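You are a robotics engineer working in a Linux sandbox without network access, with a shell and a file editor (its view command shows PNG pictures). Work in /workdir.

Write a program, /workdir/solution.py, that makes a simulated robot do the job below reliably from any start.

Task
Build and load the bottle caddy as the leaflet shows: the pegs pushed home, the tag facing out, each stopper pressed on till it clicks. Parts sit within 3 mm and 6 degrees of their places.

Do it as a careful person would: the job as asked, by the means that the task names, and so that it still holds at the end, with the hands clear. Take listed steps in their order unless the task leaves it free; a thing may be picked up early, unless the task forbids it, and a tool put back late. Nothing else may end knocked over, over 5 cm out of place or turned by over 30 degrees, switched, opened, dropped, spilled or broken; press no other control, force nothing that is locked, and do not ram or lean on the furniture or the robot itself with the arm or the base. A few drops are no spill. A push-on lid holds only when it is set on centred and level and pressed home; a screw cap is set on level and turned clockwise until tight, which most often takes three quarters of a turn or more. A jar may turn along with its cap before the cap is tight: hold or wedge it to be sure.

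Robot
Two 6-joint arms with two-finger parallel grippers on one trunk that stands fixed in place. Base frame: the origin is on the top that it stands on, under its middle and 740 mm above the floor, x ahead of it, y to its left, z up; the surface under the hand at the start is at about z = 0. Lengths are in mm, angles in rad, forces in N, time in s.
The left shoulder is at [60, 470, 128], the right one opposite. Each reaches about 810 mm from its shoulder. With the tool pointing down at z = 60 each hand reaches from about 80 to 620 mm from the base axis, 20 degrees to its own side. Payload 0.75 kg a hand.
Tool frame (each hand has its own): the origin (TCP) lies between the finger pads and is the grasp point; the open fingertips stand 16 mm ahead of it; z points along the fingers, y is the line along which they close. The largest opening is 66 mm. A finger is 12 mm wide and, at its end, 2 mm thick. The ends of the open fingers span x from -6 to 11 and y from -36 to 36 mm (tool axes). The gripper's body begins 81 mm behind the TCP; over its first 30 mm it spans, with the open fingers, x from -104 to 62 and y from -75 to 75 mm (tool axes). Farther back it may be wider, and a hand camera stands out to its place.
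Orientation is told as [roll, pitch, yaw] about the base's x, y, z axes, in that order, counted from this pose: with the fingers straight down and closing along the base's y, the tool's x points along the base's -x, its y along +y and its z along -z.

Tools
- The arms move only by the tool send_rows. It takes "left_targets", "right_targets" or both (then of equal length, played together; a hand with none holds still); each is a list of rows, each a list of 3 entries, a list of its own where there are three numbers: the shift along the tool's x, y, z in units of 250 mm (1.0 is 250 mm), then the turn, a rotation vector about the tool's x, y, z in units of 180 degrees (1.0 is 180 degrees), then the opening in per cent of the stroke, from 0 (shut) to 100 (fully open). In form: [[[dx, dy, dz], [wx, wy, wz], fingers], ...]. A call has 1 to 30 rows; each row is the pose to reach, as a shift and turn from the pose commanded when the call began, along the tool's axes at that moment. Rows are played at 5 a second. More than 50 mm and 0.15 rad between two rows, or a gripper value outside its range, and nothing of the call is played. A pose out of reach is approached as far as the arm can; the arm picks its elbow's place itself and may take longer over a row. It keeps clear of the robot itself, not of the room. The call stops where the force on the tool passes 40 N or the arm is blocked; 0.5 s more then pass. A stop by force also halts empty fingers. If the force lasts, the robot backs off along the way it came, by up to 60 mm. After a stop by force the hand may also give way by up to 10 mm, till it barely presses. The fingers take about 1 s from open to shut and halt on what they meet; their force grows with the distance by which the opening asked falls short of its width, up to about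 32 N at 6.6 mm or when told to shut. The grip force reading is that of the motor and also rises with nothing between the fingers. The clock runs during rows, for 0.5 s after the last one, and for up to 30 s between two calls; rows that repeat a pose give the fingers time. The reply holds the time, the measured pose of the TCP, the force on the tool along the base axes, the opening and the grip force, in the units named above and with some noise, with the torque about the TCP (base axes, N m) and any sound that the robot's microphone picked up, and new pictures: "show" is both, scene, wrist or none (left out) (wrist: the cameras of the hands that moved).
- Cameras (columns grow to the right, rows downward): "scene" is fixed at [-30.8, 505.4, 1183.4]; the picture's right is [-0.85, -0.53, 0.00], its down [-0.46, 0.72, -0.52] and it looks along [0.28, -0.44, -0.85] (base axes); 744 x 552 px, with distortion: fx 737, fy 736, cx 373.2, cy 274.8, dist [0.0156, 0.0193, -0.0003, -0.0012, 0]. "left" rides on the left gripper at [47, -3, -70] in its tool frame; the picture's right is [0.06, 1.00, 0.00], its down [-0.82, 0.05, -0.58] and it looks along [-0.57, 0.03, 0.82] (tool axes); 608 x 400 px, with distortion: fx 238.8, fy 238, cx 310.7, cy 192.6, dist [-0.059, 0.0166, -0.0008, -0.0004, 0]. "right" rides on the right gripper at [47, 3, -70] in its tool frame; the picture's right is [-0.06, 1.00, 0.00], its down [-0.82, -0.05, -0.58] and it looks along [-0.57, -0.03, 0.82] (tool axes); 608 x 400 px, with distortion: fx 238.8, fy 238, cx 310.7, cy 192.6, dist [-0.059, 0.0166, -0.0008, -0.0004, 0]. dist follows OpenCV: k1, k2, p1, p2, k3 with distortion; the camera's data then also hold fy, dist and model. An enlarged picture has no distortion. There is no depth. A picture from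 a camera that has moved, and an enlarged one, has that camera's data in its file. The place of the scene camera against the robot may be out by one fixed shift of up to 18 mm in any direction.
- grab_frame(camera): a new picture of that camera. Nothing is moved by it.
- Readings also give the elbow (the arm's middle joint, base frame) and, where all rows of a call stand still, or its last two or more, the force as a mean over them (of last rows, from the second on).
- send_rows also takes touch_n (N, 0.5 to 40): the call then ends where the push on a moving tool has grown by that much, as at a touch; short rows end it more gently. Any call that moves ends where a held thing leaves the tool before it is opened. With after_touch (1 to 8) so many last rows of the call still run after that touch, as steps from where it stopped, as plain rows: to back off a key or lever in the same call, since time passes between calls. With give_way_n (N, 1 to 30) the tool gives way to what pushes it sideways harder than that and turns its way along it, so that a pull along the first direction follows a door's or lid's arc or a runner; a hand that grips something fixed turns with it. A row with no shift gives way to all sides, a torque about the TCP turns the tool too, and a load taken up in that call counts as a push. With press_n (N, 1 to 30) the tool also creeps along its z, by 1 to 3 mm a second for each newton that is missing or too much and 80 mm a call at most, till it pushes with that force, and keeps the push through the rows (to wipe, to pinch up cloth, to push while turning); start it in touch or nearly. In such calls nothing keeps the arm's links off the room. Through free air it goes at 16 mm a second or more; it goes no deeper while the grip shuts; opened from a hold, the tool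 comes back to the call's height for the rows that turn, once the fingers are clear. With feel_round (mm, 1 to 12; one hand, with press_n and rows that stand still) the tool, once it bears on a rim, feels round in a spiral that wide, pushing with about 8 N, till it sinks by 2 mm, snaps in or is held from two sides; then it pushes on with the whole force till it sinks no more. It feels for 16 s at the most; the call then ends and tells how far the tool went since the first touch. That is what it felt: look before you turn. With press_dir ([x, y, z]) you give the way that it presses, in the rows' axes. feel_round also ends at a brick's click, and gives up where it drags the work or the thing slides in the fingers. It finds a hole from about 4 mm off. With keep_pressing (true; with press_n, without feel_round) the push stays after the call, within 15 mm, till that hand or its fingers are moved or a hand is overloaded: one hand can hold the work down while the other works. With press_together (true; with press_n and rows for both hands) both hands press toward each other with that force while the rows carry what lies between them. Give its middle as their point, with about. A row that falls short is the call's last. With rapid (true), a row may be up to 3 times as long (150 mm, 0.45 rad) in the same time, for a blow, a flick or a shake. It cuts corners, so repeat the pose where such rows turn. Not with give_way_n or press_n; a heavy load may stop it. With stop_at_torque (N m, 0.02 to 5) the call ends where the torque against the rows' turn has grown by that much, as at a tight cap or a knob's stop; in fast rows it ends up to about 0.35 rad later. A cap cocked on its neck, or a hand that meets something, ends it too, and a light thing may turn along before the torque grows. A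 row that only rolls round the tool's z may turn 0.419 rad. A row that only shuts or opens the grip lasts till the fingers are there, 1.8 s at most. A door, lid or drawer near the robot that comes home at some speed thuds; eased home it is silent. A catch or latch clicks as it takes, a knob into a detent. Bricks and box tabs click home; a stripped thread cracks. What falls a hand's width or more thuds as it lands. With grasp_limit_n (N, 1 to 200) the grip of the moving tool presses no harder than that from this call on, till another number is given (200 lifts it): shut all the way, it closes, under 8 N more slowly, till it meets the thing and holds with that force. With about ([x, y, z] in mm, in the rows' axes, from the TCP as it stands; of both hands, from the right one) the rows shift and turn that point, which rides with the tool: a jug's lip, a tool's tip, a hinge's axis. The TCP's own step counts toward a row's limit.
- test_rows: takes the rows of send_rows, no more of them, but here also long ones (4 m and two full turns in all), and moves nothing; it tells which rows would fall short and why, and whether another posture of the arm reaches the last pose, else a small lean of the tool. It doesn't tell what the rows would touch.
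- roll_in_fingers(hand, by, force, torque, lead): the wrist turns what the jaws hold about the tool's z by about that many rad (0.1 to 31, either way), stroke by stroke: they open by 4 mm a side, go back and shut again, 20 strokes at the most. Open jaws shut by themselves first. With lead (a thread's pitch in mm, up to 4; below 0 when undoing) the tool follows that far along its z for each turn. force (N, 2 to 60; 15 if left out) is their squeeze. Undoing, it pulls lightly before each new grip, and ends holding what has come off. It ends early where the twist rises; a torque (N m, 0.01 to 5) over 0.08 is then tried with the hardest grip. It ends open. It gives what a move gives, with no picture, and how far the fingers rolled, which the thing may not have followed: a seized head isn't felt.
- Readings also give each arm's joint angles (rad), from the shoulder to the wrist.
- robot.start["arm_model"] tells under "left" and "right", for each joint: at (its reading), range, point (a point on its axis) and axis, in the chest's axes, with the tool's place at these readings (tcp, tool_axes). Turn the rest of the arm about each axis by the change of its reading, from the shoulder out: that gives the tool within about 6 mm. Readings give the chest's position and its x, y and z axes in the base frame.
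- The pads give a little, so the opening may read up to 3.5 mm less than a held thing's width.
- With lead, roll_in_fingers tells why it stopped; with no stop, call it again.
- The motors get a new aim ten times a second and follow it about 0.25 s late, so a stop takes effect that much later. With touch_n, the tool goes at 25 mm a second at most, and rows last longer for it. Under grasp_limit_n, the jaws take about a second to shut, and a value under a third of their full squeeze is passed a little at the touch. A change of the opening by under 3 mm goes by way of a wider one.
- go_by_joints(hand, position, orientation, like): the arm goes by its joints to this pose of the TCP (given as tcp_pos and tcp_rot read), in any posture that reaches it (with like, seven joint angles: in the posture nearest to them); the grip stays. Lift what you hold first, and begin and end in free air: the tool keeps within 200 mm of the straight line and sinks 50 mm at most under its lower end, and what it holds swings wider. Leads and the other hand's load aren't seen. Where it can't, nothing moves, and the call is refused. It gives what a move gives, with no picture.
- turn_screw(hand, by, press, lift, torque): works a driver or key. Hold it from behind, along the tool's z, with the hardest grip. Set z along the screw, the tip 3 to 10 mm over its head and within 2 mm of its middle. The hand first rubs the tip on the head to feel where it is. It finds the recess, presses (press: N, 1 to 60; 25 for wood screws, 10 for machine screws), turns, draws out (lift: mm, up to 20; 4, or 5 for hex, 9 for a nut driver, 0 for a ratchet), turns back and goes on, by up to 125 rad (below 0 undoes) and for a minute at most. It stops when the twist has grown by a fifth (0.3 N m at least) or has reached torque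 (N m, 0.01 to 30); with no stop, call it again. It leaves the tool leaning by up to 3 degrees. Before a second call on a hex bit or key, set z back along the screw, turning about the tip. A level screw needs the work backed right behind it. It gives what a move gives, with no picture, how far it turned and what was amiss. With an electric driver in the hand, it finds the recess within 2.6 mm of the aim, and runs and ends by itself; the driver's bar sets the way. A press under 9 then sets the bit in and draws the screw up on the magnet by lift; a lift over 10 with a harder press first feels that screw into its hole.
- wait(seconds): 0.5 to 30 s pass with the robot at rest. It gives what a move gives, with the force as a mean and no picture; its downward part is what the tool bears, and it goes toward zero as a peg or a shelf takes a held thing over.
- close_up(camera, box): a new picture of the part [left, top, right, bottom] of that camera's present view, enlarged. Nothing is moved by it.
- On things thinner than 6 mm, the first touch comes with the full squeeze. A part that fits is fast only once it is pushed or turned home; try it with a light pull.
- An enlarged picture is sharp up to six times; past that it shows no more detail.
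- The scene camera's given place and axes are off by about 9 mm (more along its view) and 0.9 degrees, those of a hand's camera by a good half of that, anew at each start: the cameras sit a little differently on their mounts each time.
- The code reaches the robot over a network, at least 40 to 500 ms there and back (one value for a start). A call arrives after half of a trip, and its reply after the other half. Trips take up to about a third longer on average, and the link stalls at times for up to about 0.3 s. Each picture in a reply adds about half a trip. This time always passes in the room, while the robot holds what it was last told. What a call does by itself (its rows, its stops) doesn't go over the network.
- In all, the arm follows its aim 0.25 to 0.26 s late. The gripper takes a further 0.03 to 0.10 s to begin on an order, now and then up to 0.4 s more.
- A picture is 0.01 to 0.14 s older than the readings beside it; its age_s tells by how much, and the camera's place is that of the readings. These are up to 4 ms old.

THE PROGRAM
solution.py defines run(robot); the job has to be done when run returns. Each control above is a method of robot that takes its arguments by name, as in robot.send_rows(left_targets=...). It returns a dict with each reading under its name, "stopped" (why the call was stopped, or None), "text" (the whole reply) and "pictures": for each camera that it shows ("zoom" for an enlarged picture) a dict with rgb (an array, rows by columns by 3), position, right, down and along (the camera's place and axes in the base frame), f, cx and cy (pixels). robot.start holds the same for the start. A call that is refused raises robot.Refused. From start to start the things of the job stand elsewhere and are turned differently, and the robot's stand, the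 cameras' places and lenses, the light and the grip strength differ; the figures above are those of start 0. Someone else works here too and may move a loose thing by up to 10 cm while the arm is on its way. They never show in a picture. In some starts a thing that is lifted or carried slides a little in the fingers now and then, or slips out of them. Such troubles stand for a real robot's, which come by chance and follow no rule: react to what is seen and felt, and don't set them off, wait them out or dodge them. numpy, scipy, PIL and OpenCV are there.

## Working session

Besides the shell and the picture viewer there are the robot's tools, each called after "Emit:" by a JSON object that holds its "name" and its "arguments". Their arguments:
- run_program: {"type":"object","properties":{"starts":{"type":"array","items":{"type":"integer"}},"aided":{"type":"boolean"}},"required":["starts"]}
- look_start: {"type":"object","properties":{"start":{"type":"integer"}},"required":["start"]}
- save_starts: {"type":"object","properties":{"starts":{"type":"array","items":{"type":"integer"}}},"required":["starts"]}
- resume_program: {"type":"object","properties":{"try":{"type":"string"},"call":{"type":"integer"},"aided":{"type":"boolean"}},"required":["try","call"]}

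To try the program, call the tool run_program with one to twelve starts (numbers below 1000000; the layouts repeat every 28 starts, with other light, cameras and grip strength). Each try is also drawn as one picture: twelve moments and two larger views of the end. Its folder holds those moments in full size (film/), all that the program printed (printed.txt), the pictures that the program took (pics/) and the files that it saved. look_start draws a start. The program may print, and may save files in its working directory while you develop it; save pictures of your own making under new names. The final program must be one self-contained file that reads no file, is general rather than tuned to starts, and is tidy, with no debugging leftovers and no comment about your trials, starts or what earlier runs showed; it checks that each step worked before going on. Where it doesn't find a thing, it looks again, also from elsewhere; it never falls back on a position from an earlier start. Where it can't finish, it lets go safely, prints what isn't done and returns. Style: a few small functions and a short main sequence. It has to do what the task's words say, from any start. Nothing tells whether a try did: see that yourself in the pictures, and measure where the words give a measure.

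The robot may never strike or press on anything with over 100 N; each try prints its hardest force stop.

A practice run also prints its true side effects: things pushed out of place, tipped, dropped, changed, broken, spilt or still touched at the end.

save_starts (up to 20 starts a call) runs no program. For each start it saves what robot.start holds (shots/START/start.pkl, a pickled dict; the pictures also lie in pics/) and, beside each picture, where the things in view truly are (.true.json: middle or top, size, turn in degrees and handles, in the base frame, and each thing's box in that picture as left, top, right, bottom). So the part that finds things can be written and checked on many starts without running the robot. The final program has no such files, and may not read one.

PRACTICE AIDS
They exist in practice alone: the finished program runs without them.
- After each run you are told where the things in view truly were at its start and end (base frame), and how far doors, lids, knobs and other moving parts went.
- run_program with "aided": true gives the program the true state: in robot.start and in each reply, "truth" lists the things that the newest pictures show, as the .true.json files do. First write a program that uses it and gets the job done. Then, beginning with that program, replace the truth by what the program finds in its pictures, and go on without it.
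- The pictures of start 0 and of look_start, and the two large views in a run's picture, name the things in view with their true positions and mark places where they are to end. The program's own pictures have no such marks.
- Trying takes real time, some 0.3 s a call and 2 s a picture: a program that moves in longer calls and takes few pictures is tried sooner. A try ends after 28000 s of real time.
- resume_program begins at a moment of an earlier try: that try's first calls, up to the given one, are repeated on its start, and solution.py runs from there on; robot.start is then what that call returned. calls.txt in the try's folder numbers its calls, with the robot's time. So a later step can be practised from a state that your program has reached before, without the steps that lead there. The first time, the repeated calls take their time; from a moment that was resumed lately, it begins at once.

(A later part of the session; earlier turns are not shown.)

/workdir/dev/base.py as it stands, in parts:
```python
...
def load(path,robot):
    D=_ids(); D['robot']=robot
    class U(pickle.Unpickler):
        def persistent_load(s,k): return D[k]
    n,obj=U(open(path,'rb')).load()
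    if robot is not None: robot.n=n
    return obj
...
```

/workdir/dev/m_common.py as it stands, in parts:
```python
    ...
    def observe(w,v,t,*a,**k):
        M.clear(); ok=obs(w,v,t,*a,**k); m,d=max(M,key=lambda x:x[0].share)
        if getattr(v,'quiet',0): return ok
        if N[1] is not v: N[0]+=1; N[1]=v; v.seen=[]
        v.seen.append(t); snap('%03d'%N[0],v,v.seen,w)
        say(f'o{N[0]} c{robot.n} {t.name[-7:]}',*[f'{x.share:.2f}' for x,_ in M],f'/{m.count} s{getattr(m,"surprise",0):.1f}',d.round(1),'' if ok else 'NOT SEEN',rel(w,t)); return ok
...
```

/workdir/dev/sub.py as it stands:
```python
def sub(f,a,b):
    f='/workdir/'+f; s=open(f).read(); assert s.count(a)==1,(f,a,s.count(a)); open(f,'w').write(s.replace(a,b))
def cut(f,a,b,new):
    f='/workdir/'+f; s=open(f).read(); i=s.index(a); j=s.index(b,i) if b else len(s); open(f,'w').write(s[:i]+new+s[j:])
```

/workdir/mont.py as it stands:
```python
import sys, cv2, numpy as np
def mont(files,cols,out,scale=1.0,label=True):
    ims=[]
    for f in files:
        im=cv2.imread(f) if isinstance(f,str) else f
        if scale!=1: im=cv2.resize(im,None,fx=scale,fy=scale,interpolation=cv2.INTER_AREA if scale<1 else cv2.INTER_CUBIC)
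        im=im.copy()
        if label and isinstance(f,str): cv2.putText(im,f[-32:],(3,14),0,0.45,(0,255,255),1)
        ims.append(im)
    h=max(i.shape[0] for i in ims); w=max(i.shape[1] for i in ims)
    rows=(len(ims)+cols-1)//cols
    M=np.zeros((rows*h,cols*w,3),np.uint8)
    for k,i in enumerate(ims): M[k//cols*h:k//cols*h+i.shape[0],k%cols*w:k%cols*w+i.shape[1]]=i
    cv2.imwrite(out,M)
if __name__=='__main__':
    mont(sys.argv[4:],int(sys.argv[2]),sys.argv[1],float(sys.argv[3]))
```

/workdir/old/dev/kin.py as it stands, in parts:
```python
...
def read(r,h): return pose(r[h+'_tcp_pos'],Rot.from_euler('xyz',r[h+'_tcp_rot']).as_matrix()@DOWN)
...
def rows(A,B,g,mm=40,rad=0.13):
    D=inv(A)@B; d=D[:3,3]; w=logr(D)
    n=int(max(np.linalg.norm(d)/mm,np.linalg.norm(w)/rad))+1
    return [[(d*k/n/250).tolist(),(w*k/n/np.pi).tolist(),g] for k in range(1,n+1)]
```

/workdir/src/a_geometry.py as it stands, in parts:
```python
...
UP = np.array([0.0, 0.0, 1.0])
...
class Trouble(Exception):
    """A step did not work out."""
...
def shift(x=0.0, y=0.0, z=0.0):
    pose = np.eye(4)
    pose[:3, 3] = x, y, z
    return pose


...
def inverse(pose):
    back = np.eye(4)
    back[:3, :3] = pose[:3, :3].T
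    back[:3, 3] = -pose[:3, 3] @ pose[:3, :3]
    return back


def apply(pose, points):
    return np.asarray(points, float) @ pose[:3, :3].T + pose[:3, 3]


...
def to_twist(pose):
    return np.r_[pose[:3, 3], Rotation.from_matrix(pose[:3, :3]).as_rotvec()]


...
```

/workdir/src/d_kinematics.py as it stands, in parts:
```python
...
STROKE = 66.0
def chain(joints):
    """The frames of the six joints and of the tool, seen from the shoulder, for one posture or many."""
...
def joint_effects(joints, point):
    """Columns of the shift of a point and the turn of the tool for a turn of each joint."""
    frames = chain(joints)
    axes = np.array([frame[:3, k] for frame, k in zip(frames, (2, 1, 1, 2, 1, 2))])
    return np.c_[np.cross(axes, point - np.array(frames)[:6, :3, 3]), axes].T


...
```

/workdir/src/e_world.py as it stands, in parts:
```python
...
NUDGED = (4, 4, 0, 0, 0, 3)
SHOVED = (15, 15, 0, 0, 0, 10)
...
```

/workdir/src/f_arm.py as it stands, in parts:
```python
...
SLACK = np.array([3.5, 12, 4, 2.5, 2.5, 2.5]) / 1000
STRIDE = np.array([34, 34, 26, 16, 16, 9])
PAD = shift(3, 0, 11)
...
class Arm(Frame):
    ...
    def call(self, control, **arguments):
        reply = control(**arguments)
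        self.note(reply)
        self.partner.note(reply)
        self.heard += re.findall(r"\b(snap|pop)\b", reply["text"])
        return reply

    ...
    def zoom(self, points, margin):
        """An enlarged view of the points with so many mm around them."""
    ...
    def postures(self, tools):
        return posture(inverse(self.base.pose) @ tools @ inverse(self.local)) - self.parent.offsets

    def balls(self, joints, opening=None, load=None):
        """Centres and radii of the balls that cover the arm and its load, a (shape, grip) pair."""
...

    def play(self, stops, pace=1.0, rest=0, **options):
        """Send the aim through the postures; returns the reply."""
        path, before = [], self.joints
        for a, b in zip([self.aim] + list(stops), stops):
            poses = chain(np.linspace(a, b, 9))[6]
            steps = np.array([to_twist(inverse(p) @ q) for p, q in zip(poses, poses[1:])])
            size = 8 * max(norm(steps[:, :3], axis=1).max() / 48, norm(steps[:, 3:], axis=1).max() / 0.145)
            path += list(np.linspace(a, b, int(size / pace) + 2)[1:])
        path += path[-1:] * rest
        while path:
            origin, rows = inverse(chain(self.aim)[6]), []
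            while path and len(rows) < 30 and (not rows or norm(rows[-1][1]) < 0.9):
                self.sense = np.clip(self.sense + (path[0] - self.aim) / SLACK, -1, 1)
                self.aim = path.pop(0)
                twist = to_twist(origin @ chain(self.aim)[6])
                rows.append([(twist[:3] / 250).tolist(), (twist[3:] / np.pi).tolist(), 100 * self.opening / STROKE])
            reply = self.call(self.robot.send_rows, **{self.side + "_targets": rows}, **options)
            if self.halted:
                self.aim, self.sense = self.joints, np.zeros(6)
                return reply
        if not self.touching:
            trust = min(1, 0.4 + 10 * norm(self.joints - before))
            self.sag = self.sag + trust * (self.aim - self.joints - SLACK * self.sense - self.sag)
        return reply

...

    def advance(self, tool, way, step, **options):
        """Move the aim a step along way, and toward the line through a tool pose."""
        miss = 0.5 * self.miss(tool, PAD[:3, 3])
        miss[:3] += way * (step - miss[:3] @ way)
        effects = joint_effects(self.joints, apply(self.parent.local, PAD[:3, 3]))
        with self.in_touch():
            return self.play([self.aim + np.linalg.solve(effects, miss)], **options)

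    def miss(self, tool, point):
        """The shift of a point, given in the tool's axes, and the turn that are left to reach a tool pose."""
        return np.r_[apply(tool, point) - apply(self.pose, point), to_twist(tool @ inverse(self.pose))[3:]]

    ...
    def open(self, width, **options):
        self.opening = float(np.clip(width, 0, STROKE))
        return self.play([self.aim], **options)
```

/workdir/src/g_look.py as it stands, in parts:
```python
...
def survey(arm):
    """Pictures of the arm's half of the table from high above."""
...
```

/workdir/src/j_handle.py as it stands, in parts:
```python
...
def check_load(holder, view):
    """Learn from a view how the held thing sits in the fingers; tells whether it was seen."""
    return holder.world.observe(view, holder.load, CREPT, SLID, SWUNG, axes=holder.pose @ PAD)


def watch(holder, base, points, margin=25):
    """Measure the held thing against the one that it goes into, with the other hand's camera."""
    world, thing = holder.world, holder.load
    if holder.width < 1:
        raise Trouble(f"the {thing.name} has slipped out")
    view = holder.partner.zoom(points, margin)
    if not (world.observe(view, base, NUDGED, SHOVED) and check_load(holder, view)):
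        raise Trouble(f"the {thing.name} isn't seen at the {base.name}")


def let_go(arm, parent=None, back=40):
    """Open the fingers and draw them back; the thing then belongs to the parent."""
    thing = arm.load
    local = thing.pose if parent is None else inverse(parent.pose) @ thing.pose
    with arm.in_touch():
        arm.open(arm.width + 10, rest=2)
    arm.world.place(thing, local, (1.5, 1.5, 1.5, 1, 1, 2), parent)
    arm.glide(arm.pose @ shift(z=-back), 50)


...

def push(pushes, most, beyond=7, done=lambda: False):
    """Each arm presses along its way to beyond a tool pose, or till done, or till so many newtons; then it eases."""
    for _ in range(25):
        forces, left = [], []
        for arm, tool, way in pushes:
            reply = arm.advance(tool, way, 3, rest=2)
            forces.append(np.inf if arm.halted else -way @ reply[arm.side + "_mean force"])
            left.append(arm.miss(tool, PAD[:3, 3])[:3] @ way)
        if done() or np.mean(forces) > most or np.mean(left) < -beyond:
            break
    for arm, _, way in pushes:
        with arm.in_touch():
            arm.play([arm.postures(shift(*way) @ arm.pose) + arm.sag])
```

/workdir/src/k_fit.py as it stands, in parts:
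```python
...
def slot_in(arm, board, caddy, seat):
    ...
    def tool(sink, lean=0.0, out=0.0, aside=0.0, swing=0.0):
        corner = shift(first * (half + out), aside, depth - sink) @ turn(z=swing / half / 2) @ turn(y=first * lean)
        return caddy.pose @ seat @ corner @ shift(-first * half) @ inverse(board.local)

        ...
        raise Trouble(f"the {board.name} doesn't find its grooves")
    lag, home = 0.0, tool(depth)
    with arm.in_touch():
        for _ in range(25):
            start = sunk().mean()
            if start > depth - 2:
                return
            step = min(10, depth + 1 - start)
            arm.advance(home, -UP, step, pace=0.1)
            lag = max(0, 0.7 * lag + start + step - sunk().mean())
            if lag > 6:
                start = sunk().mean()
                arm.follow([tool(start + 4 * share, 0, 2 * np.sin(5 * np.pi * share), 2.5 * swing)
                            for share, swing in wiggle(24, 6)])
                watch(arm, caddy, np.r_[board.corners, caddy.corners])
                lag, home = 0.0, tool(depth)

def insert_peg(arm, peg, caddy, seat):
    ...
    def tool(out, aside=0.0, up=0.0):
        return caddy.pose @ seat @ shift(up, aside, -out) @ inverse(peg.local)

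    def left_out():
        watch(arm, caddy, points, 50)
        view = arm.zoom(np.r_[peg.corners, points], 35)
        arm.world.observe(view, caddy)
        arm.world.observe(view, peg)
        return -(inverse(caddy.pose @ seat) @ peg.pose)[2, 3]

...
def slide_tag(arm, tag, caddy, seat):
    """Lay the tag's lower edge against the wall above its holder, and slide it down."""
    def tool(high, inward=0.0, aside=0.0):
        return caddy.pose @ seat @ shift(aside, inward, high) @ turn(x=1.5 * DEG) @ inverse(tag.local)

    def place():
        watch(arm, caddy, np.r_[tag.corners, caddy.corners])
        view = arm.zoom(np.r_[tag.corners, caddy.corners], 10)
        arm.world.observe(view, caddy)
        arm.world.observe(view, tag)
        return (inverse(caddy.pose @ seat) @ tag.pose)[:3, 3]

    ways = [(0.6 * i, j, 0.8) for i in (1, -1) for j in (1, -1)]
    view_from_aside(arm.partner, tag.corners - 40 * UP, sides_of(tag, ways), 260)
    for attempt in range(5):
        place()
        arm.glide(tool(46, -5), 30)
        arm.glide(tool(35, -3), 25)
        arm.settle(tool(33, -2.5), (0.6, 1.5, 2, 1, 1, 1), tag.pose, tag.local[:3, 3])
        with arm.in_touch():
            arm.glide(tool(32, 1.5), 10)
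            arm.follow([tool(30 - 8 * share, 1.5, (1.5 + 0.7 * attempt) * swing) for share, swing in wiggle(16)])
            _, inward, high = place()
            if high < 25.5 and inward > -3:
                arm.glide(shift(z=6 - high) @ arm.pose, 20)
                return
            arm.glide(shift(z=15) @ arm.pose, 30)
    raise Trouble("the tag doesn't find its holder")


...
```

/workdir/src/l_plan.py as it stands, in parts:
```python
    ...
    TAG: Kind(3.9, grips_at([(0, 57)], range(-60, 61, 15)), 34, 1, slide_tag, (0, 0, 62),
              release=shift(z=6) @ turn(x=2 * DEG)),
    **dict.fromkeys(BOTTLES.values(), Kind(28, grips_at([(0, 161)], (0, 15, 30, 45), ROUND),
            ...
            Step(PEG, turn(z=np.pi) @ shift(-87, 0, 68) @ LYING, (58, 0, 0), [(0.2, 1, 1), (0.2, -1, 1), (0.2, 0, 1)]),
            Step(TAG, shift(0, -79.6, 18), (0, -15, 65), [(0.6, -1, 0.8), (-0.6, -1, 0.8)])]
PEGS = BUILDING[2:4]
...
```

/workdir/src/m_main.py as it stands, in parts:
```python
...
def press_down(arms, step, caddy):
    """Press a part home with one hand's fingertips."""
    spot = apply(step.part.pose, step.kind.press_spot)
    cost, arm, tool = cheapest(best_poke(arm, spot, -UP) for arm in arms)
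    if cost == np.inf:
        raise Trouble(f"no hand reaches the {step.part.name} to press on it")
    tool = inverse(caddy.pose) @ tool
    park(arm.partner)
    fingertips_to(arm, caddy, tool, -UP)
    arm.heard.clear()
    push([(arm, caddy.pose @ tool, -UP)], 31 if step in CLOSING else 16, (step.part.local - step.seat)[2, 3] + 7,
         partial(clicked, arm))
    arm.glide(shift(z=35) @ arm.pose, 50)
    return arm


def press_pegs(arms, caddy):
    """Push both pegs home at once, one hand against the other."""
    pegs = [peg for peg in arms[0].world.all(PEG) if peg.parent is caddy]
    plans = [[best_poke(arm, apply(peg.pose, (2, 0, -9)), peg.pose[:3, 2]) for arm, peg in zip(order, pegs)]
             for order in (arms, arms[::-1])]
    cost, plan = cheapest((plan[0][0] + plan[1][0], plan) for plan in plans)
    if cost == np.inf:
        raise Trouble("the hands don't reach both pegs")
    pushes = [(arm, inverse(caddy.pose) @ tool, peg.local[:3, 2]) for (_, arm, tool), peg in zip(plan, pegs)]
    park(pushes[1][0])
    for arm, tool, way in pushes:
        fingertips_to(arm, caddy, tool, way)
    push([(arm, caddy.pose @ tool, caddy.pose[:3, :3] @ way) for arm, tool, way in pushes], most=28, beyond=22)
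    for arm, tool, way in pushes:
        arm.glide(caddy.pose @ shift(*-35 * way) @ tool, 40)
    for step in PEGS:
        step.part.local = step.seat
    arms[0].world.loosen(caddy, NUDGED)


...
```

Emit:
{"name": "run_program", "arguments": {"starts": [57,69,30,49], "aided": true}}

```text
start 57: the program ran to its end; ended at 622 s after 321 calls; force stops 0; side effects: none; picture: runs/017_start57/film.png
truly, at the start (base frame, mm): bottle caddy middle [229.0, 10.0, 43.0], turned 178.0 degrees; cross divider middle [233.0, 312.0, 41.0], turned -8.0 degrees; handle board middle [287.0, 304.0, 92.0], turned -98.0 degrees; chalk tag middle [184.0, 319.0, 39.0], turned -98.0 degrees; locking peg middle [144.0, 169.0, 9.0], turned 143.0 degrees; locking peg middle [274.0, 150.0, 9.0], turned 19.0 degrees; small brown bottle middle [441.0, -197.0, 89.0], turned 155.0 degrees; small brown bottle middle [114.0, -124.0, 89.0], turned 14.0 degrees; small green bottle middle [400.0, -448.0, 89.0], turned -62.0 degrees; small green bottle middle [344.0, -204.0, 89.0], turned 49.0 degrees; yellow stopper middle [300.0, -118.0, 14.0], turned 89.0 degrees; white stopper middle [218.0, -167.0, 14.0], turned 13.0 degrees; white stopper middle [79.0, -352.0, 14.0], turned 66.0 degrees; leaflet middle [474.0, 152.0, 133.0], turned -80.0 degrees; stopper block middle [238.0, -365.0, 8.0], turned -90.0 degrees; slotted board stand middle [238.0, 311.0, 15.0], turned -98.0 degrees
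truly, at the end (base frame, mm): bottle caddy middle [261.0, 19.0, 43.0], turned 173.0 degrees; cross divider middle [261.0, 15.0, 41.0], turned 173.0 degrees; handle board middle [260.0, 15.0, 92.0], turned -7.0 degrees; chalk tag middle [183.0, 319.0, 39.0], turned -98.0 degrees; locking peg middle [334.0, 6.0, 68.0], turned 176.0 degrees; locking peg middle [186.0, 24.0, 68.0], turned -8.0 degrees; small brown bottle middle [441.0, -197.0, 89.0], turned 155.0 degrees; small brown bottle middle [114.0, -124.0, 89.0], turned 14.0 degrees; small green bottle middle [400.0, -448.0, 89.0], turned -62.0 degrees; small green bottle middle [344.0, -204.0, 89.0], turned 49.0 degrees; yellow stopper middle [300.0, -118.0, 14.0], turned 89.0 degrees; yellow stopper middle [165.0, -282.0, 14.0], turned -119.0 degrees; white stopper middle [218.0, -167.0, 14.0], turned 13.0 degrees; white stopper middle [79.0, -352.0, 14.0], turned 66.0 degrees; leaflet middle [474.0, 152.0, 133.0], turned -80.0 degrees; slotted board stand middle [237.0, 311.0, 15.0], turned -98.0 degrees

start 69: the program ran to its end; ended at 617 s after 333 calls; force stops 0; side effects: none; picture: runs/017_start69/film.png
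truly, at the start (base frame, mm): bottle caddy middle [318.0, 27.0, 43.0], turned -97.0 degrees; cross divider middle [374.0, 309.0, 41.0], turned -28.0 degrees; handle board middle [423.0, 283.0, 92.0], turned -118.0 degrees; chalk tag middle [331.0, 333.0, 39.0], turned -118.0 degrees; locking peg middle [205.0, 287.0, 9.0], turned 90.0 degrees; locking peg middle [457.0, 173.0, 9.0], turned 43.0 degrees; small brown bottle middle [311.0, -115.0, 89.0], turned 38.0 degrees; small brown bottle middle [185.0, -137.0, 89.0], turned 24.0 degrees; small green bottle middle [81.0, -159.0, 89.0], turned 12.0 degrees; small green bottle middle [121.0, 32.0, 89.0], turned 23.0 degrees; yellow stopper middle [390.0, -148.0, 14.0], turned 13.0 degrees; yellow stopper middle [415.0, -440.0, 14.0], turned -7.0 degrees; white stopper middle [388.0, -455.0, 14.0], turned 162.0 degrees; white stopper middle [466.0, -102.0, 14.0], turned -46.0 degrees; slotted board stand middle [379.0, 307.0, 15.0], turned -118.0 degrees; leaflet middle [618.0, 140.0, 133.0], turned -91.0 degrees
truly, at the end (base frame, mm): bottle caddy middle [329.0, 16.0, 43.0], turned -87.0 degrees; cross divider middle [332.0, 16.0, 41.0], turned -87.0 degrees; handle board middle [333.0, 16.0, 92.0], turned 93.0 degrees; chalk tag middle [252.0, 11.0, 53.0], turned -87.0 degrees; locking peg middle [336.0, -58.0, 68.0], turned 90.0 degrees; locking peg middle [329.0, 90.0, 68.0], turned -88.0 degrees; small brown bottle middle [249.0, -348.0, 89.0], turned -54.0 degrees; small brown bottle middle [185.0, -137.0, 89.0], turned 24.0 degrees; small green bottle middle [81.0, -159.0, 89.0], turned 12.0 degrees; small green bottle middle [121.0, 32.0, 89.0], turned 23.0 degrees; yellow stopper middle [390.0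, -148.0, 14.0], turned 13.0 degrees; yellow stopper middle [415.0, -440.0, 14.0], turned -7.0 degrees; white stopper middle [388.0, -455.0, 14.0], turned 162.0 degrees; white stopper middle [466.0, -102.0, 14.0], turned -46.0 degrees; slotted board stand middle [377.0, 308.0, 15.0], turned -119.0 degrees; stopper block middle [439.0, -350.0, 8.0], turned -72.0 degrees

start 30: the program ran to its end; ended at 254 s after 129 calls; force stops 0; side effects: caddy peg0 is still touched; picture: runs/017_start30/film.png
truly, at the start (base frame, mm): bottle caddy middle [187.0, 56.0, 43.0], turned -97.0 degrees; cross divider middle [261.0, 267.0, 41.0], turned -6.0 degrees; handle board middle [315.0, 262.0, 92.0], turned -96.0 degrees; chalk tag middle [212.0, 273.0, 39.0], turned -96.0 degrees; locking peg middle [37.0, 228.0, 9.0], turned 47.0 degrees; locking peg middle [64.0, 320.0, 9.0], turned -3.0 degrees; small brown bottle middle [315.0, -100.0, 89.0], turned -175.0 degrees; small brown bottle middle [67.0, -119.0, 89.0], turned -85.0 degrees; small green bottle middle [268.0, -242.0, 89.0], turned -67.0 degrees; small green bottle middle [350.0, -454.0, 89.0], turned 108.0 degrees; yellow stopper middle [525.0, -261.0, 14.0], turned -39.0 degrees; yellow stopper middle [231.0, -431.0, 14.0], turned -148.0 degrees; white stopper middle [196.0, -98.0, 14.0], turned -44.0 degrees; white stopper middle [417.0, -263.0, 14.0], turned 1.0 degrees; leaflet middle [484.0, 5.0, 133.0], turned -89.0 degrees; stopper block middle [238.0, -365.0, 8.0], turned -90.0 degrees
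truly, at the end (base frame, mm): bottle caddy middle [186.0, 52.0, 43.0], turned -97.0 degrees; cross divider middle [190.0, 52.0, 41.0], turned -97.0 degrees; handle board middle [190.0, 51.0, 92.0], turned -97.0 degrees; chalk tag middle [209.0, 273.0, 39.0], turned -96.0 degrees; locking peg middle [199.0, 131.0, 68.0], turned -97.0 degrees; locking peg middle [64.0, 320.0, 9.0], turned -3.0 degrees; small brown bottle middle [315.0, -100.0, 89.0], turned -175.0 degrees; small brown bottle middle [67.0, -119.0, 89.0], turned -85.0 degrees; small green bottle middle [268.0, -242.0, 89.0], turned -67.0 degrees; small green bottle middle [350.0, -454.0, 89.0], turned 108.0 degrees; yellow stopper middle [231.0, -431.0, 14.0], turned -148.0 degrees; white stopper middle [196.0, -98.0, 14.0], turned -44.0 degrees; white stopper middle [417.0, -263.0, 14.0], turned 1.0 degrees; slotted board stand middle [265.0, 267.0, 15.0], turned -96.0 degrees; leaflet middle [484.0, 5.0, 133.0], turned -89.0 degrees

start 49: the program ran to its end; ended at 513 s after 331 calls; force stops 0; side effects: none; picture: runs/017_start49/film.png
truly, at the start (base frame, mm): bottle caddy middle [199.0, 54.0, 43.0], turned 37.0 degrees; cross divider middle [323.0, 293.0, 41.0], turned 9.0 degrees; handle board middle [377.0, 301.0, 92.0], turned -81.0 degrees; chalk tag middle [274.0, 285.0, 39.0], turned -81.0 degrees; locking peg middle [107.0, 273.0, 9.0], turned -161.0 degrees; locking peg middle [262.0, 463.0, 9.0], turned -41.0 degrees; small brown bottle middle [358.0, -137.0, 89.0], turned 89.0 degrees; small brown bottle middle [536.0, -185.0, 89.0], turned -165.0 degrees; small green bottle middle [432.0, -426.0, 89.0], turned -26.0 degrees; small green bottle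 middle [383.0, -9.0, 89.0], turned -58.0 degrees; yellow stopper middle [300.0, -206.0, 14.0], turned 154.0 degrees; yellow stopper middle [167.0, -117.0, 14.0], turned -88.0 degrees; white stopper middle [347.0, -432.0, 14.0], turned -52.0 degrees; white stopper middle [271.0, -145.0, 14.0], turned -120.0 degrees; stopper block middle [264.0, -272.0, 8.0], turned -114.0 degrees; slotted board stand middle [328.0, 293.0, 15.0], turned -81.0 degrees
truly, at the end (base frame, mm): bottle caddy middle [199.0, 49.0, 43.0], turned 35.0 degrees; cross divider middle [197.0, 52.0, 41.0], turned 34.0 degrees; handle board middle [196.0, 52.0, 92.0], turned -146.0 degrees; chalk tag middle [243.0, -14.0, 53.0], turned 35.0 degrees; locking peg middle [135.0, 10.0, 68.0], turned 33.0 degrees; small brown bottle middle [358.0, -137.0, 89.0], turned 89.0 degrees; small brown bottle middle [536.0, -185.0, 89.0], turned -165.0 degrees; small green bottle middle [432.0, -426.0, 89.0], turned -26.0 degrees; small green bottle middle [383.0, -9.0, 89.0], turned -58.0 degrees; yellow stopper middle [300.0, -206.0, 14.0], turned 154.0 degrees; yellow stopper middle [167.0, -117.0, 14.0], turned -88.0 degrees; white stopper middle [347.0, -432.0, 14.0], turned -52.0 degrees; white stopper middle [271.0, -145.0, 14.0], turned -120.0 degrees; stopper block middle [264.0, -272.0, 8.0], turned -114.0 degrees; slotted board stand middle [326.0, 294.0, 15.0], turned -81.0 degrees; leaflet middle [592.0, 90.0, 133.0], turned -90.0 degrees
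```

```bash
cd /workdir; cat > brief.sh <<'E'
#!/bin/bash
for d in "$@"; do echo "## $d"; grep -E "^(==|RESULT|TROUBLE|SHIFT|PUT|MOVED|PRESS|LOOK)|NOT SEEN|EXTRA" $d/log.txt | sed 's/rel \[.*\] *EXTRA/EXTRA/' | cut -c1-130 | awk '{k=$0; gsub(/[-0-9. ]/,"",k); if(k!=p)print; p=k}'; done
E
chmod +x brief.sh; ./brief.sh runs/017*; sed -n '/^PRESS_PEGS/,$p' runs/017_start57/log.txt | head -50 | cut -c1-110
```

```text
## runs/017_start30
== 0 22 cpu 7
RESULT cross divider [ 0.3 0.6 -0.1 0.1 -0.3 0.2] [] []
== 1 51 cpu 10
RESULT handle board [ 0.5 0.3 -0.4 0.1 -0. -0.1] [] []
== 2 83 cpu 14
o30 c129 ing peg 0.00 0.00 0.00 /0 s0.0 [0. 0. 0. 0. 0. 0.] NOT SEEN rel [-0.7 0.9 -4.9 0.2 0. -0.1]
TROUBLE the locking peg isn't seen at the bottle caddy
## runs/017_start49
== 0 22 cpu 6
RESULT cross divider [ 0.4 -0. -0.6 -0.1 -0. -0.3] [] []
== 1 53 cpu 10
RESULT handle board [ 0.4 -0.1 0.3 -0. -0.2 -0.3] [] []
== 2 88 cpu 12
RESULT locking peg [ 0.8 -0.4 -5. 0.5 -2.9 0.5] [] []
== 3 127 cpu 16
RESULT locking peg [ 1.2 1.4 -10.2 2.7 -2.4 0. ] [] []
PRESS_PEGS
c229 F [ 1. -6. 0.]  EXTRA stopped in row 3 (right hand): the arm was blocked (hand on something outside); the commanded pose is n
RESULT locking peg [ 0.5 1.2 0.1 1.1 -2.2 0.3] [] []
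== 4 241 cpu 23
RESULT chalk tag [-0.4 -0.4 2.7 1.4 0.5 0.5] [] []
PRESS_DOWN
RESULT chalk tag [-0.4 -0.6 2.8 1.4 0.4 0.1] [] []
PRESS_DOWN
RESULT chalk tag [ 0.1 0.3 2. 2.6 0.1 -0.1] [] []
PRESS_DOWN
TROUBLE the chalk tag doesn't go home
## runs/017_start57
== 0 22 cpu 9
RESULT cross divider [ 0.2 -0.6 -0.1 0. 0. 0. ] [] []
== 1 61 cpu 13
RESULT handle board [-0.1 -0.9 0.3 -0.1 -0. 0. ] [] []
== 2 98 cpu 17
SHIFT_CADDY right [71. 59. 85.] [-14. 17. 7.]
RESULT locking peg [ 0.8 2. -7.3 -3.4 -6.4 -2.5] [] []
== 3 182 cpu 24
SHIFT_CADDY right [71. 59. 85.] [22. 0. -6.]
PUT_DOWN left locking peg [244. 176. 9.] 6.123233995736766e-17
RESULT locking peg [ 1.5 -1. -5.5 0.6 -1.3 0. ] [] []
PRESS_PEGS
o64 c316 e caddy 0.22 0.16 0.15 /219 s4.8 [-13.7 4.2 -0.8 0.1 1.6 -4.1] NOT SEEN 
TROUBLE the locking peg isn't seen in its place
## runs/017_start69
== 0 22 cpu 6
RESULT cross divider [ 0.3 -0.6 -0.5 0.3 0. -0.1] [] []
== 1 55 cpu 9
RESULT handle board [ 0.1 0.2 0.1 -0.2 0.1 -0. ] [] []
== 2 89 cpu 11
RESULT locking peg [ 0.8 -1.4 -4.4 -2.1 -0.8 0.1] [] []
== 3 124 cpu 14
PUT_DOWN right small brown bottle [ 251. -350. 0.] 1.0
PUT_DOWN left locking peg [183. 140. 9.] 6.123233995736766e-17
RESULT locking peg [ 1. 1.3 -3.6 1.1 -2.5 -1. ] [] []
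PRESS_PEGS
o47 c242 e caddy 0.49 0.49 0.51 /166 s1.5 [ 5.9 8.4 -0.2 0.4 0.1 9.6] NOT SEEN 
RESULT locking peg [ 1.9 0.8 0.1 -0.1 -2.8 7.9] [] []
== 4 252 cpu 29
RESULT chalk tag [-1.2 1.9 3.5 3.8 0.4 0.3] [] []
PRESS_DOWN
RESULT chalk tag [ 0.3 0.8 4.1 0.8 0.2 -0. ] [] []
PRESS_DOWN
RESULT chalk tag [0.4 0.9 4.1 0.8 0.2 0.3] [] []
PRESS_DOWN
TROUBLE the chalk tag doesn't go home
PRESS_PEGS
o62 c250 e caddy 0.98 /46 s0.8 [ 0.9 -0.1 0.8 0. -0.1 0. ]  
settle 0.5 in 2
o63 c256 e caddy 0.97 /216 s2.0 [ 1.7 0.8 0.5 -0. 0.2 0.3]  
settle 1.0 in 0
c258 F [13. 14. 0.] 
c259 F [-1. 2. 4.] 
c260 F [ 3. 3. -3.] 
c261 F [1. 3. 4.] 
c262 F [14. 12. -0.] 
c263 F [-1. 3. 1.] 
c264 F [13. 13. -0.] 
c265 F [-1. 4. 2.] 
c266 F [13. 12. 1.] 
c267 F [-3. 5. -0.] 
c268 F [ 9. 6. -0.] 
c269 F [-2. 1. 0.] 
c270 F [15. 13. 1.] 
c271 F [-3. 3. -2.] 
c272 F [15. 13. 2.] 
c273 F [-5. 3. 0.] 
c274 F [14. 12. 2.] 
c275 F [-5. -0. -3.] 
c276 F [9. 5. 2.] 
c277 F [-4. -0. -2.] 
c278 F [12. 10. 3.] 
c279 F [-6. -3. -3.] 
c280 F [16. 10. 6.] 
c281 F [-7. -1. -2.] 
c282 F [13. 7. 4.] 
c283 F [-9. -2. -4.] 
c284 F [ 5. -5. 1.] 
c285 F [-11. -4. -2.] 
c286 F [11. 1. 6.] 
c287 F [-9. -0. -1.] 
c288 F [14. 2. 9.] 
c289 F [-13. -2. -4.] 
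c290 F [16. 4. 9.] 
c291 F [-12. -2. -2.] 
c292 F [12. -1. 7.] 
c293 F [-12. 1. -2.] 
c294 F [ 8. -5. 6.] 
c295 F [-16. 3. -1.] 
c296 F [10. -4. 8.] 
c297 F [-15. 6. -4.] 
c298 F [ 7. -8. 8.] 
c299 F [-18. 4. -1.] 
c300 F [ 9. -8. 8.] 
c301 F [-19. 1. -1.] 
c302 F [18. 1. 12.] 
```

```bash
cd /workdir && python3 -c "
import json;d=json.load(open('shots/3/pics/000_scene.true.json'));print(list(d));print([t for t in d['things'] if 'caddy' in t['name']])"; cat > dev/t2.py <<'E'
exec(open('/workdir/dev/base.py').read())
X=[];Y=[]
for s in (57,69,49):
    f=open(f'runs/017_start{s}/touch.pkl','rb'); D=[]
    try:
        while 1: D.append(pickle.load(f))
    except EOFError: pass
    txt=open(f'runs/017_start{s}/log.txt').read().split('PRESS_PEGS')[1].split('RESULT')[0]; ns=[int(x) for x in re.findall(r'^c(\d+) F',txt,re.M)]
    for d in D:
        if d[5] is not None: X.append(np.linalg.inv(joint_effects(d[3],chain(d[3])[6][:3,3]).T)[:3]*(d[3]-d[2]+d[4])*1000); Y.append(d[5])
    for side in ('left','right'):
        E=[d for d in D if d[0] in ns and d[1]==side and d[5] is not None]; p0=chain(E[0][3])[6]@PAD
        print(s,side,E[0][3],p0[:3,2])
        for d in E[2::4]+E[-1:]: print('  ',((chain(d[3])[6]@PAD)-p0)[:3,3].round(),((d[2]-d[3]-d[4])*1e3).round(),np.round(d[5]))
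X=np.concatenate(X);Y=np.concatenate(Y); k=np.linalg.lstsq(X,Y)[0]; print(k,Y.std(),(Y-X@k).std())
E
python3 dev/t2.py
```

```text
['time_s', 'things']
[{'name': 'bottle caddy', 'centre': [233.0, 11.0, 43.0], 'size': [156.0, 162.0, 86.0], 'yaw': -108.0, 'tilt': 0, 'foot_top_z': [0.0, 86.0], 'box': [295, 229, 411, 333]}]
57 left [-1.7   0.18  2.34  2.05  0.58  0.59] [ 0.39 -0.75 -0.53]
   [ 6.  0. -1.] [ 4.  9. -2.  3. -4. -3.] [-1.  3.  1.]
   [ 9. -2.  1.] [ 21.   5.  -0.   1.   2. -12.] [-2.  3. -1.]
   [ 9. -3.  1.] [43.  2.  5. -6. 14. -9.] [-5. -3. -2.]
   [ 9. -2.  1.] [ 68.   2.   3. -17.  16. -13.] [-10.  -0.  -1.]
   [10. -1.  1.] [ 95.   4.  -1. -15.  12. -16.] [-15.   2.  -2.]
   [11. -2.  1.] [116.   3.  -0. -25.  18. -16.] [-15.   2.  -2.]
   [11. -2.  1.] [128.   6.   1. -18.  24. -24.] [-19.   2.  -2.]
57 right [ 0.87  0.66  1.17  0.52  1.19 -1.41] [-0.25  0.42 -0.87]
   [-2. -2. -1.] [11. -9. 13.  3. -1. -0.] [13. 13. -0.]
   [-7. -4. -0.] [26. -5. 18.  3. -3. -5.] [15. 13.  1.]
   [-10.  -3.   2.] [41.  4. 22.  1.  7. -5.] [13.  9.  3.]
   [-11.  -6.   2.] [62. 16. 26. 14.  2. -1.] [11.  1.  6.]
   [-10.  -5.   1.] [89. 27. 17.  7. 17. -1.] [15.  2.  9.]
   [-10.  -5.   0.] [111.  32.  24.  16.  15.  -1.] [17. -0. 12.]
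   [-10.  -4.   0.] [122.  33.  27.  17.  20.  -2.] [23.  4. 14.]
69 left [-0.54  0.21  2.26 -1.59  0.79  2.33] [ 0.02 -0.84 -0.54]
   [ 1. -6.  1.] [-3. 13. -7.  4.  3. -2.] [-6.  4.  3.]
   [ 6. -5. -0.] [-43.  11. -10.  -8.   7.  -4.] [-4. 13.  1.]
   [ 8. -3. -0.] [-87.   5.  -5.  -2.  22.  -8.] [ 5. 18. -1.]
   [ 7. -3. -0.] [-116.    2.    0.  -21.   26.   10.] [12. 22. -2.]
69 right [ 0.7   0.23  2.22  1.74  0.73 -2.31] [ 0.01  0.86 -0.5 ]
   [2. 5. 1.] [ 5. 15. -6.  4.  0.  1.] [-6. -7.  2.]
   [ 7. 10.  0.] [ 30.  16. -15.   4.  -3.   4.] [ -7. -17.   6.]
   [11. 12.  0.] [ 69.  18. -18.   4.  11.  -0.] [ -8. -26.   7.]
   [11. 13.  0.] [ 99.  20. -21.  18.  16. -12.] [ -7. -34.   8.]
49 left [-0.57  0.61  1.58 -0.95  1.61 -0.83] [-0.75 -0.49 -0.45]
   [-4. -4.  1.] [ -7. -14.   7.  -3.  -7.   1.] [12. -7. -5.]
   [-9. -7.  1.] [-23.  -9.  -2.  -3.  -3.  -5.] [ 9. -2. -4.]
   [-8. -7.  1.] [-51.   1.  -6. -10.  10.  -2.] [ 8.  4. -4.]
   [-7. -7.  3.] [-77.  11.  -1. -19.   9.   7.] [11.  8.  0.]
   [-7. -7.  2.] [-107.   19.   -3.  -18.   15.   -2.] [11. 13.  3.]
   [-5. -6.  2.] [-140.   16.    6.  -17.    8.   -2.] [ 3. -0.  0.]
   [-5. -6.  2.] [-140.   16.    6.  -17.    8.   -2.] [ 3. -0.  0.]
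49 right [ 1.73  0.21  2.29 -2.05  0.67 -0.66] [ 0.43  0.78 -0.46]
   [5. 2. 0.] [ -5.   9.  -7.  14.  -6. -20.] [-1. -8.  3.]
   [ 9.  6. -0.] [-22.   9.  -6. -17.   1.  12.] [-3. -8.  2.]
   [9. 9. 0.] [-46.   8. -11.   5.   6.   0.] [ -6. -10.   1.]
   [ 8. 11.  1.] [-78.   7.  -9.  -3.  12.   4.] [-11. -10.   0.]
   [ 8. 12.  1.] [-109.    3.   -6.    7.   15.   -4.] [-18.  -8.   2.]
   [10. 10. -0.] [-3. 13.  7.  6. -4. -5.] [-22. -13.   0.]
   [10. 10. -0.] [-3. 13.  7.  6. -4. -5.] [-22. -13.   0.]
[ 50.6  114.   139.49   9.39 -59.35 -17.54] 7.9051387471010415 3.906379761425644
```

```bash
cd /workdir && grep -h "blocked" runs/017_start49/log.txt | head -1 | cut -c1-400; cat > dev/t2.py <<'E'
exec(open('/workdir/dev/base.py').read())
X=[];Y=[]
for s in (57,69,49):
    f=open(f'runs/017_start{s}/touch.pkl','rb'); D=[]
    try:
        while 1: D.append(pickle.load(f))
    except EOFError: pass
    for d in D:
        if d[5] is not None: X.append(d[3]-d[2]+d[4]); Y.append(joint_effects(d[3],(chain(d[3])[6]@PAD)[:3,3])[:3].T@d[5]/1000)
X=np.array(X);Y=np.array(Y)
print((Y*Y).sum(0)/(X*Y).sum(0),(X*Y).sum(0)/(X*X).sum(0),[np.corrcoef(X[:,j],Y[:,j])[0,1].round(2) for j in range(6)])
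for x,y,in list(zip(X,Y))[-14:]: print((x*1e3).round(),y.round(1))
E
python3 dev/t2.py
```

```text
KEYS {'stopped in row 3 (right hand)': 'the arm was blocked (hand on something outside); the commanded pose is now the measured one', 'stops so far': 1}
[ 75.19 284.12 393.71  93.9  618.64  18.13] [ 67.53 159.73 272.46  47.03  77.18   0.68] [np.float64(0.95), np.float64(0.66), np.float64(0.82), np.float64(0.7), np.float64(0.24), np.float64(0.23)]
[-1. -9. -4.  1.  2.  3.] [-0.1 -1.8 -1.1 -0.1  0.   0. ]
[-0. -8. -8.  1.  5.  3.] [-0.1 -2.2 -1.6 -0.1 -0.2  0. ]
[  1. -10.  -9.   4.   4.  -3.] [ 0.5 -4.5 -4.1  0.1 -1.2  0. ]
[  4. -15. -10.   5.  -1.  -4.] [ 0.5 -6.5 -6.2  0.1 -1.9  0. ]
[  7. -18. -15.   6.   2.  -6.] [ 0.4 -5.5 -3.3  0.1  0.  -0. ]
[  7. -28. -10.   7.  -5.  -7.] [ 0.6 -8.6 -7.2  0.1 -1.7  0. ]
[ -5. -10.  -5.   1.   8.  -1.] [-0.2 -0.3  1.  -0.1  1.1 -0. ]
[ -2.  -7. -10.  -1.  13.  -1.] [-0.2 -1.6 -0.6 -0.1  0.3 -0. ]
[  1.  -8. -15.  -1.  15.  -1.] [-0.1 -3.4 -2.3 -0.1 -0.2  0. ]
[  6. -10. -22.  -1.  16.  -1.] [ 0.4 -6.8 -5.8  0.  -1.5  0. ]
[  9. -20. -17.  -0.   6.  -1.] [ 0.7 -7.8 -6.8  0.1 -1.8  0. ]
[ 11. -26. -17.  -0.   2.  -1.] [ 0.7 -7.7 -6.   0.1 -1.2  0. ]
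[  7. -29. -21.   5.  10.  -4.] [ 0.4 -7.4 -3.4  0.1  0.9 -0. ]
[  7. -34. -22.   6.  10.  -6.] [ 0.6 -9.4 -5.1  0.1  0.5 -0. ]
```

```bash
cd /workdir && cat > /tmp/e.py <<'E'
exec(open('/workdir/dev/sub.py').read())
f='src/f_arm.py'
cut(f,'    def advance(self','    def miss','''    def onward(self, tool, way, step, blocked=0.0):
        """The aim a step on along way and nearer to the line through a tool pose; a blocked step adds 3 N instead."""
        miss = (0.5 - 0.3 * blocked) * self.miss(tool, PAD[:3, 3])
        miss[:3] += way * (step * (1 - blocked) - miss[:3] @ way)
        effects = joint_effects(self.joints, apply(self.parent.local, PAD[:3, 3]))
        return self.aim + np.linalg.solve(effects, miss) + 3 * blocked * way @ effects[:3] / STIFFNESS

''')
sub(f,'STRIDE =','STIFFNESS = np.array([70, 280, 320, 90, 140, 30]) * 1000\nSTRIDE =')
cut(f,'''                self.sense = np.clip(self.sense + (path[0]''','''            reply = self.call(self.robot.send_rows''','''                rows.append(self.row(origin, path.pop(0)))
''')
sub(f,'''    def play(self,''','''    def row(self, origin, aim):
        """Take on a new aim; the row that leads there in a call that began at the origin."""
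        self.sense, self.aim = np.clip(self.sense + (aim - self.aim) / SLACK, -1, 1), aim
        twist = to_twist(inverse(chain(origin)[6]) @ chain(aim)[6])
        return [(twist[:3] / 250).tolist(), (twist[3:] / np.pi).tolist(), 100 * self.opening / STROKE]

    def play(self,''')
sub(f,'origin, rows = inverse(chain(self.aim)[6]), []','origin, rows = self.aim, []')
f='src/j_handle.py'
cut(f,'def push(',None,'''def move_together(aims, rows):
    """Move the aims of one arm or both in one call, and rest."""
    targets = {arm.side + "_targets": [arm.row(origin, aim) for origin in [arm.aim]
                                       for aim in [*np.linspace(origin, goal, rows + 1)[1:], goal, goal]]
               for arm, goal in aims.items()}
    first = next(iter(aims))
    first.call(first.robot.send_rows, **targets)
    for arm in aims if first.halted else ():
        arm.aim, arm.sense = arm.joints, np.zeros(6)


def push(pushes, most, beyond=7, done=lambda: False):
    """Each arm presses along its way to beyond a tool pose, or till done, or till so many newtons; then it eases."""
    def way_left():
        return np.array([arm.miss(tool, PAD[:3, 3])[:3] @ way for arm, tool, way in pushes])

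    left, blocked = [way_left()] * 3, np.zeros(len(pushes))
    for count in range(25):
        move_together({arm: arm.onward(tool, way, 3, share) for (arm, tool, way), share in zip(pushes, blocked)}, 1)
        left.append(way_left())
        blocked = np.clip(1 - (left[-2] - left[-1]) / 2, 0, 1)
        force = np.mean([-way @ arm.reply.get(arm.side + "_mean force", -40 * way) for arm, _, way in pushes])
        stalled = count > 3 and (left[-3] - left[-1]).sum() < 1.5
        if done() or pushes[0][0].halted or force > most + 6 * (not stalled) or left[-1].mean() < -beyond:
            break
    move_together({arm: arm.postures(shift(*way) @ arm.pose) + arm.sag for arm, _, way in pushes}, 5)
''')
cut(f,'def watch(','def let_go','''def watch(holder, base, points, margin=25, both=False):
    """Measure the held thing against the one that it goes into, with the other hand's camera or with both."""
    thing, base_seen, thing_seen = holder.load, False, False
    if holder.width < 1:
        raise Trouble(f"the {thing.name} has slipped out")
    for arm in (holder.partner, holder):
        if both or not (base_seen and thing_seen):
            view = arm.zoom(points, margin)
            base_seen |= holder.world.observe(view, base, *([0] if base_seen else [NUDGED, SHOVED]))
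            thing_seen |= holder.world.observe(view, thing) if thing_seen else check_load(holder, view)
    if not (base_seen and thing_seen):
        raise Trouble(f"the {thing.name} isn't seen at the {base.name}")


''')
f='src/k_fit.py'
sub(f,'arm.advance(home, -UP, step, pace=0.1)','arm.play([arm.onward(home, -UP, step)], pace=0.1)')
sub(f,'''        watch(arm, caddy, points, 50)
        view = arm.zoom(np.r_[peg.corners, points], 35)
        arm.world.observe(view, caddy)
        arm.world.observe(view, peg)
''','''        watch(arm, caddy, np.r_[peg.corners, points], 35, both=True)
''')
sub(f,'''        watch(arm, caddy, np.r_[tag.corners, caddy.corners])
        view = arm.zoom(np.r_[tag.corners, caddy.corners], 10)
        arm.world.observe(view, caddy)
        arm.world.observe(view, tag)
''','''        watch(arm, caddy, np.r_[tag.corners, apply(caddy.pose @ seat, [(0, 0, 0)])], 45, both=True)
''')
sub(f,'most=31','most=29')
sub('src/m_main.py','31 if step','29 if step'); sub('src/m_main.py','most=28, beyond=22','most=16, beyond=22')
# tag seat 4 mm higher
sub('src/l_plan.py','shift(0, -79.6, 18), (0, -15, 65)','shift(0, -79.6, 22), (0, -15, 61)')
for a,b in (('tool(46, -5)','tool(42, -5)'),('tool(35, -3)','tool(31, -3)'),('tool(33, -2.5)','tool(29, -2.5)'),('tool(32, 1.5)','tool(28, 1.5)'),('tool(30 - 8','tool(26 - 8'),('high < 25.5','high < 21.5'),('shift(z=6 - high)','shift(z=3 - high)')): sub(f,a,b)
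sub('src/l_plan.py','release=shift(z=6)','release=shift(z=3)')
E
python3 /tmp/e.py
sed -n '/^== 4/,/^PRESS/p' runs/017_start69/log.txt | cut -c1-130; ls runs/*/survey.pkl | wc -l
```

```text
== 4 252 cpu 29
o50 c255 alk tag 1.00 /67 s2.6 [ 0.2 -3.2 0.3 -0.6 0.1 0.1]  
settle 0.9 in 0
c258 F [0. 0. 6.] 
o51 c260 alk tag 1.00 /53 s0.5 [-0. -0.5 -0. -0.7 -0.1 -0.2]  rel [-315.1 91.9 23.2 -1.6 0.8 -31.5]
left chalk tag 2.7 sag [ -2. -11. -9. -5. -0. 1.]
o52 c262 e caddy 0.62 0.83 /130 s2.4 [1. 1.9 2.3 0.5 0.3 0.3]  
o53 c264 e caddy 0.80 0.80 /357 s0.6 [-1.3 -0.6 -0.6 -0.2 -0. -0.2]  
o53 c264 alk tag 0.98 /126 s2.0 [-1.5 2.5 0.6 1. 0.5 0.1]  rel [ 0.2 -14. 69.8 0.3 -0.3 -0.1]
o54 c265 e caddy 0.90 /98 s1.9 [ 0.6 0.7 -0.1 -0.1 0.1 0.2]  
o54 c265 alk tag 0.98 /56 s3.5 [-0.5 -0.6 -0.9 -0.4 -0.3 -0.3]  rel [ 1. -14.1 69.8 0. -0.5 -0.2]
settle 0.9 in 3
c271 F [-6. 13. -3.] rel [ 0.2 0.6 31.4 1.4 -0. 0.1]
c272 F [-4. 10. -2.] rel [ 0.6 0.8 21.8 1.4 -0.3 -0.1]
o55 c273 e caddy 0.82 0.83 /329 s1.3 [ 0.1 0.4 -0.4 0. -0.1 -0. ]  
o55 c273 alk tag 0.87 /113 s0.6 [-0.3 0.3 -0.4 0.2 0.2 -0.2]  rel [ 0.4 0.6 21.6 1.5 -0.1 -0. ]
o56 c274 e caddy 0.86 /88 s3.2 [ 0.1 0.4 -0.8 -0.5 0.1 0.1]  
o56 c274 alk tag 0.85 /54 s0.9 [ 0.3 -0.3 -0. -0.3 -0.1 0. ]  rel [ 1.6 0.7 22.9 1.4 0. -0.1]
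c275 F [ 0. -0. 4.] rel [ 2.7 0.5 8.3 1.7 -0.4 -0.1]
c276 F [-3. 3. 2.] rel [ 2.3 1.3 6.9 1.5 -0.3 -0.1]
o57 c278 e caddy 0.87 0.87 /326 s6.5 [ 1. 1.1 0.3 0.2 -0.1 0.2]  
o57 c278 alk tag 0.75 0.96 /104 s1.2 [-2. 3.1 -6.2 3.7 0.5 0.4]  
RESULT chalk tag [-1.2 1.9 3.5 3.8 0.4 0.3] [] []
PRESS_DOWN
18
```

```bash
cd /workdir && cat > dev/t3.py <<'E'
exec(open('/workdir/dev/base.py').read())
F=sorted(glob.glob('runs/*/survey.pkl')); ims=[]
for k,f in enumerate(F[2:]):
    st,PL,PR,T=pickle.load(open(f,'rb')); p=(PL+PR)[[5,9,6,12][k%4]]
    ims.append(cv2.resize(p['rgb'][:,:,::-1],None,fx=.62,fy=.62,interpolation=cv2.INTER_AREA))
cv2.imwrite('v/a.png',np.vstack([np.hstack(ims[i:i+4]) for i in range(0,16,4)]))
E
rm -f v/a.png; python3 dev/t3.py
```

```text
(no output)
```

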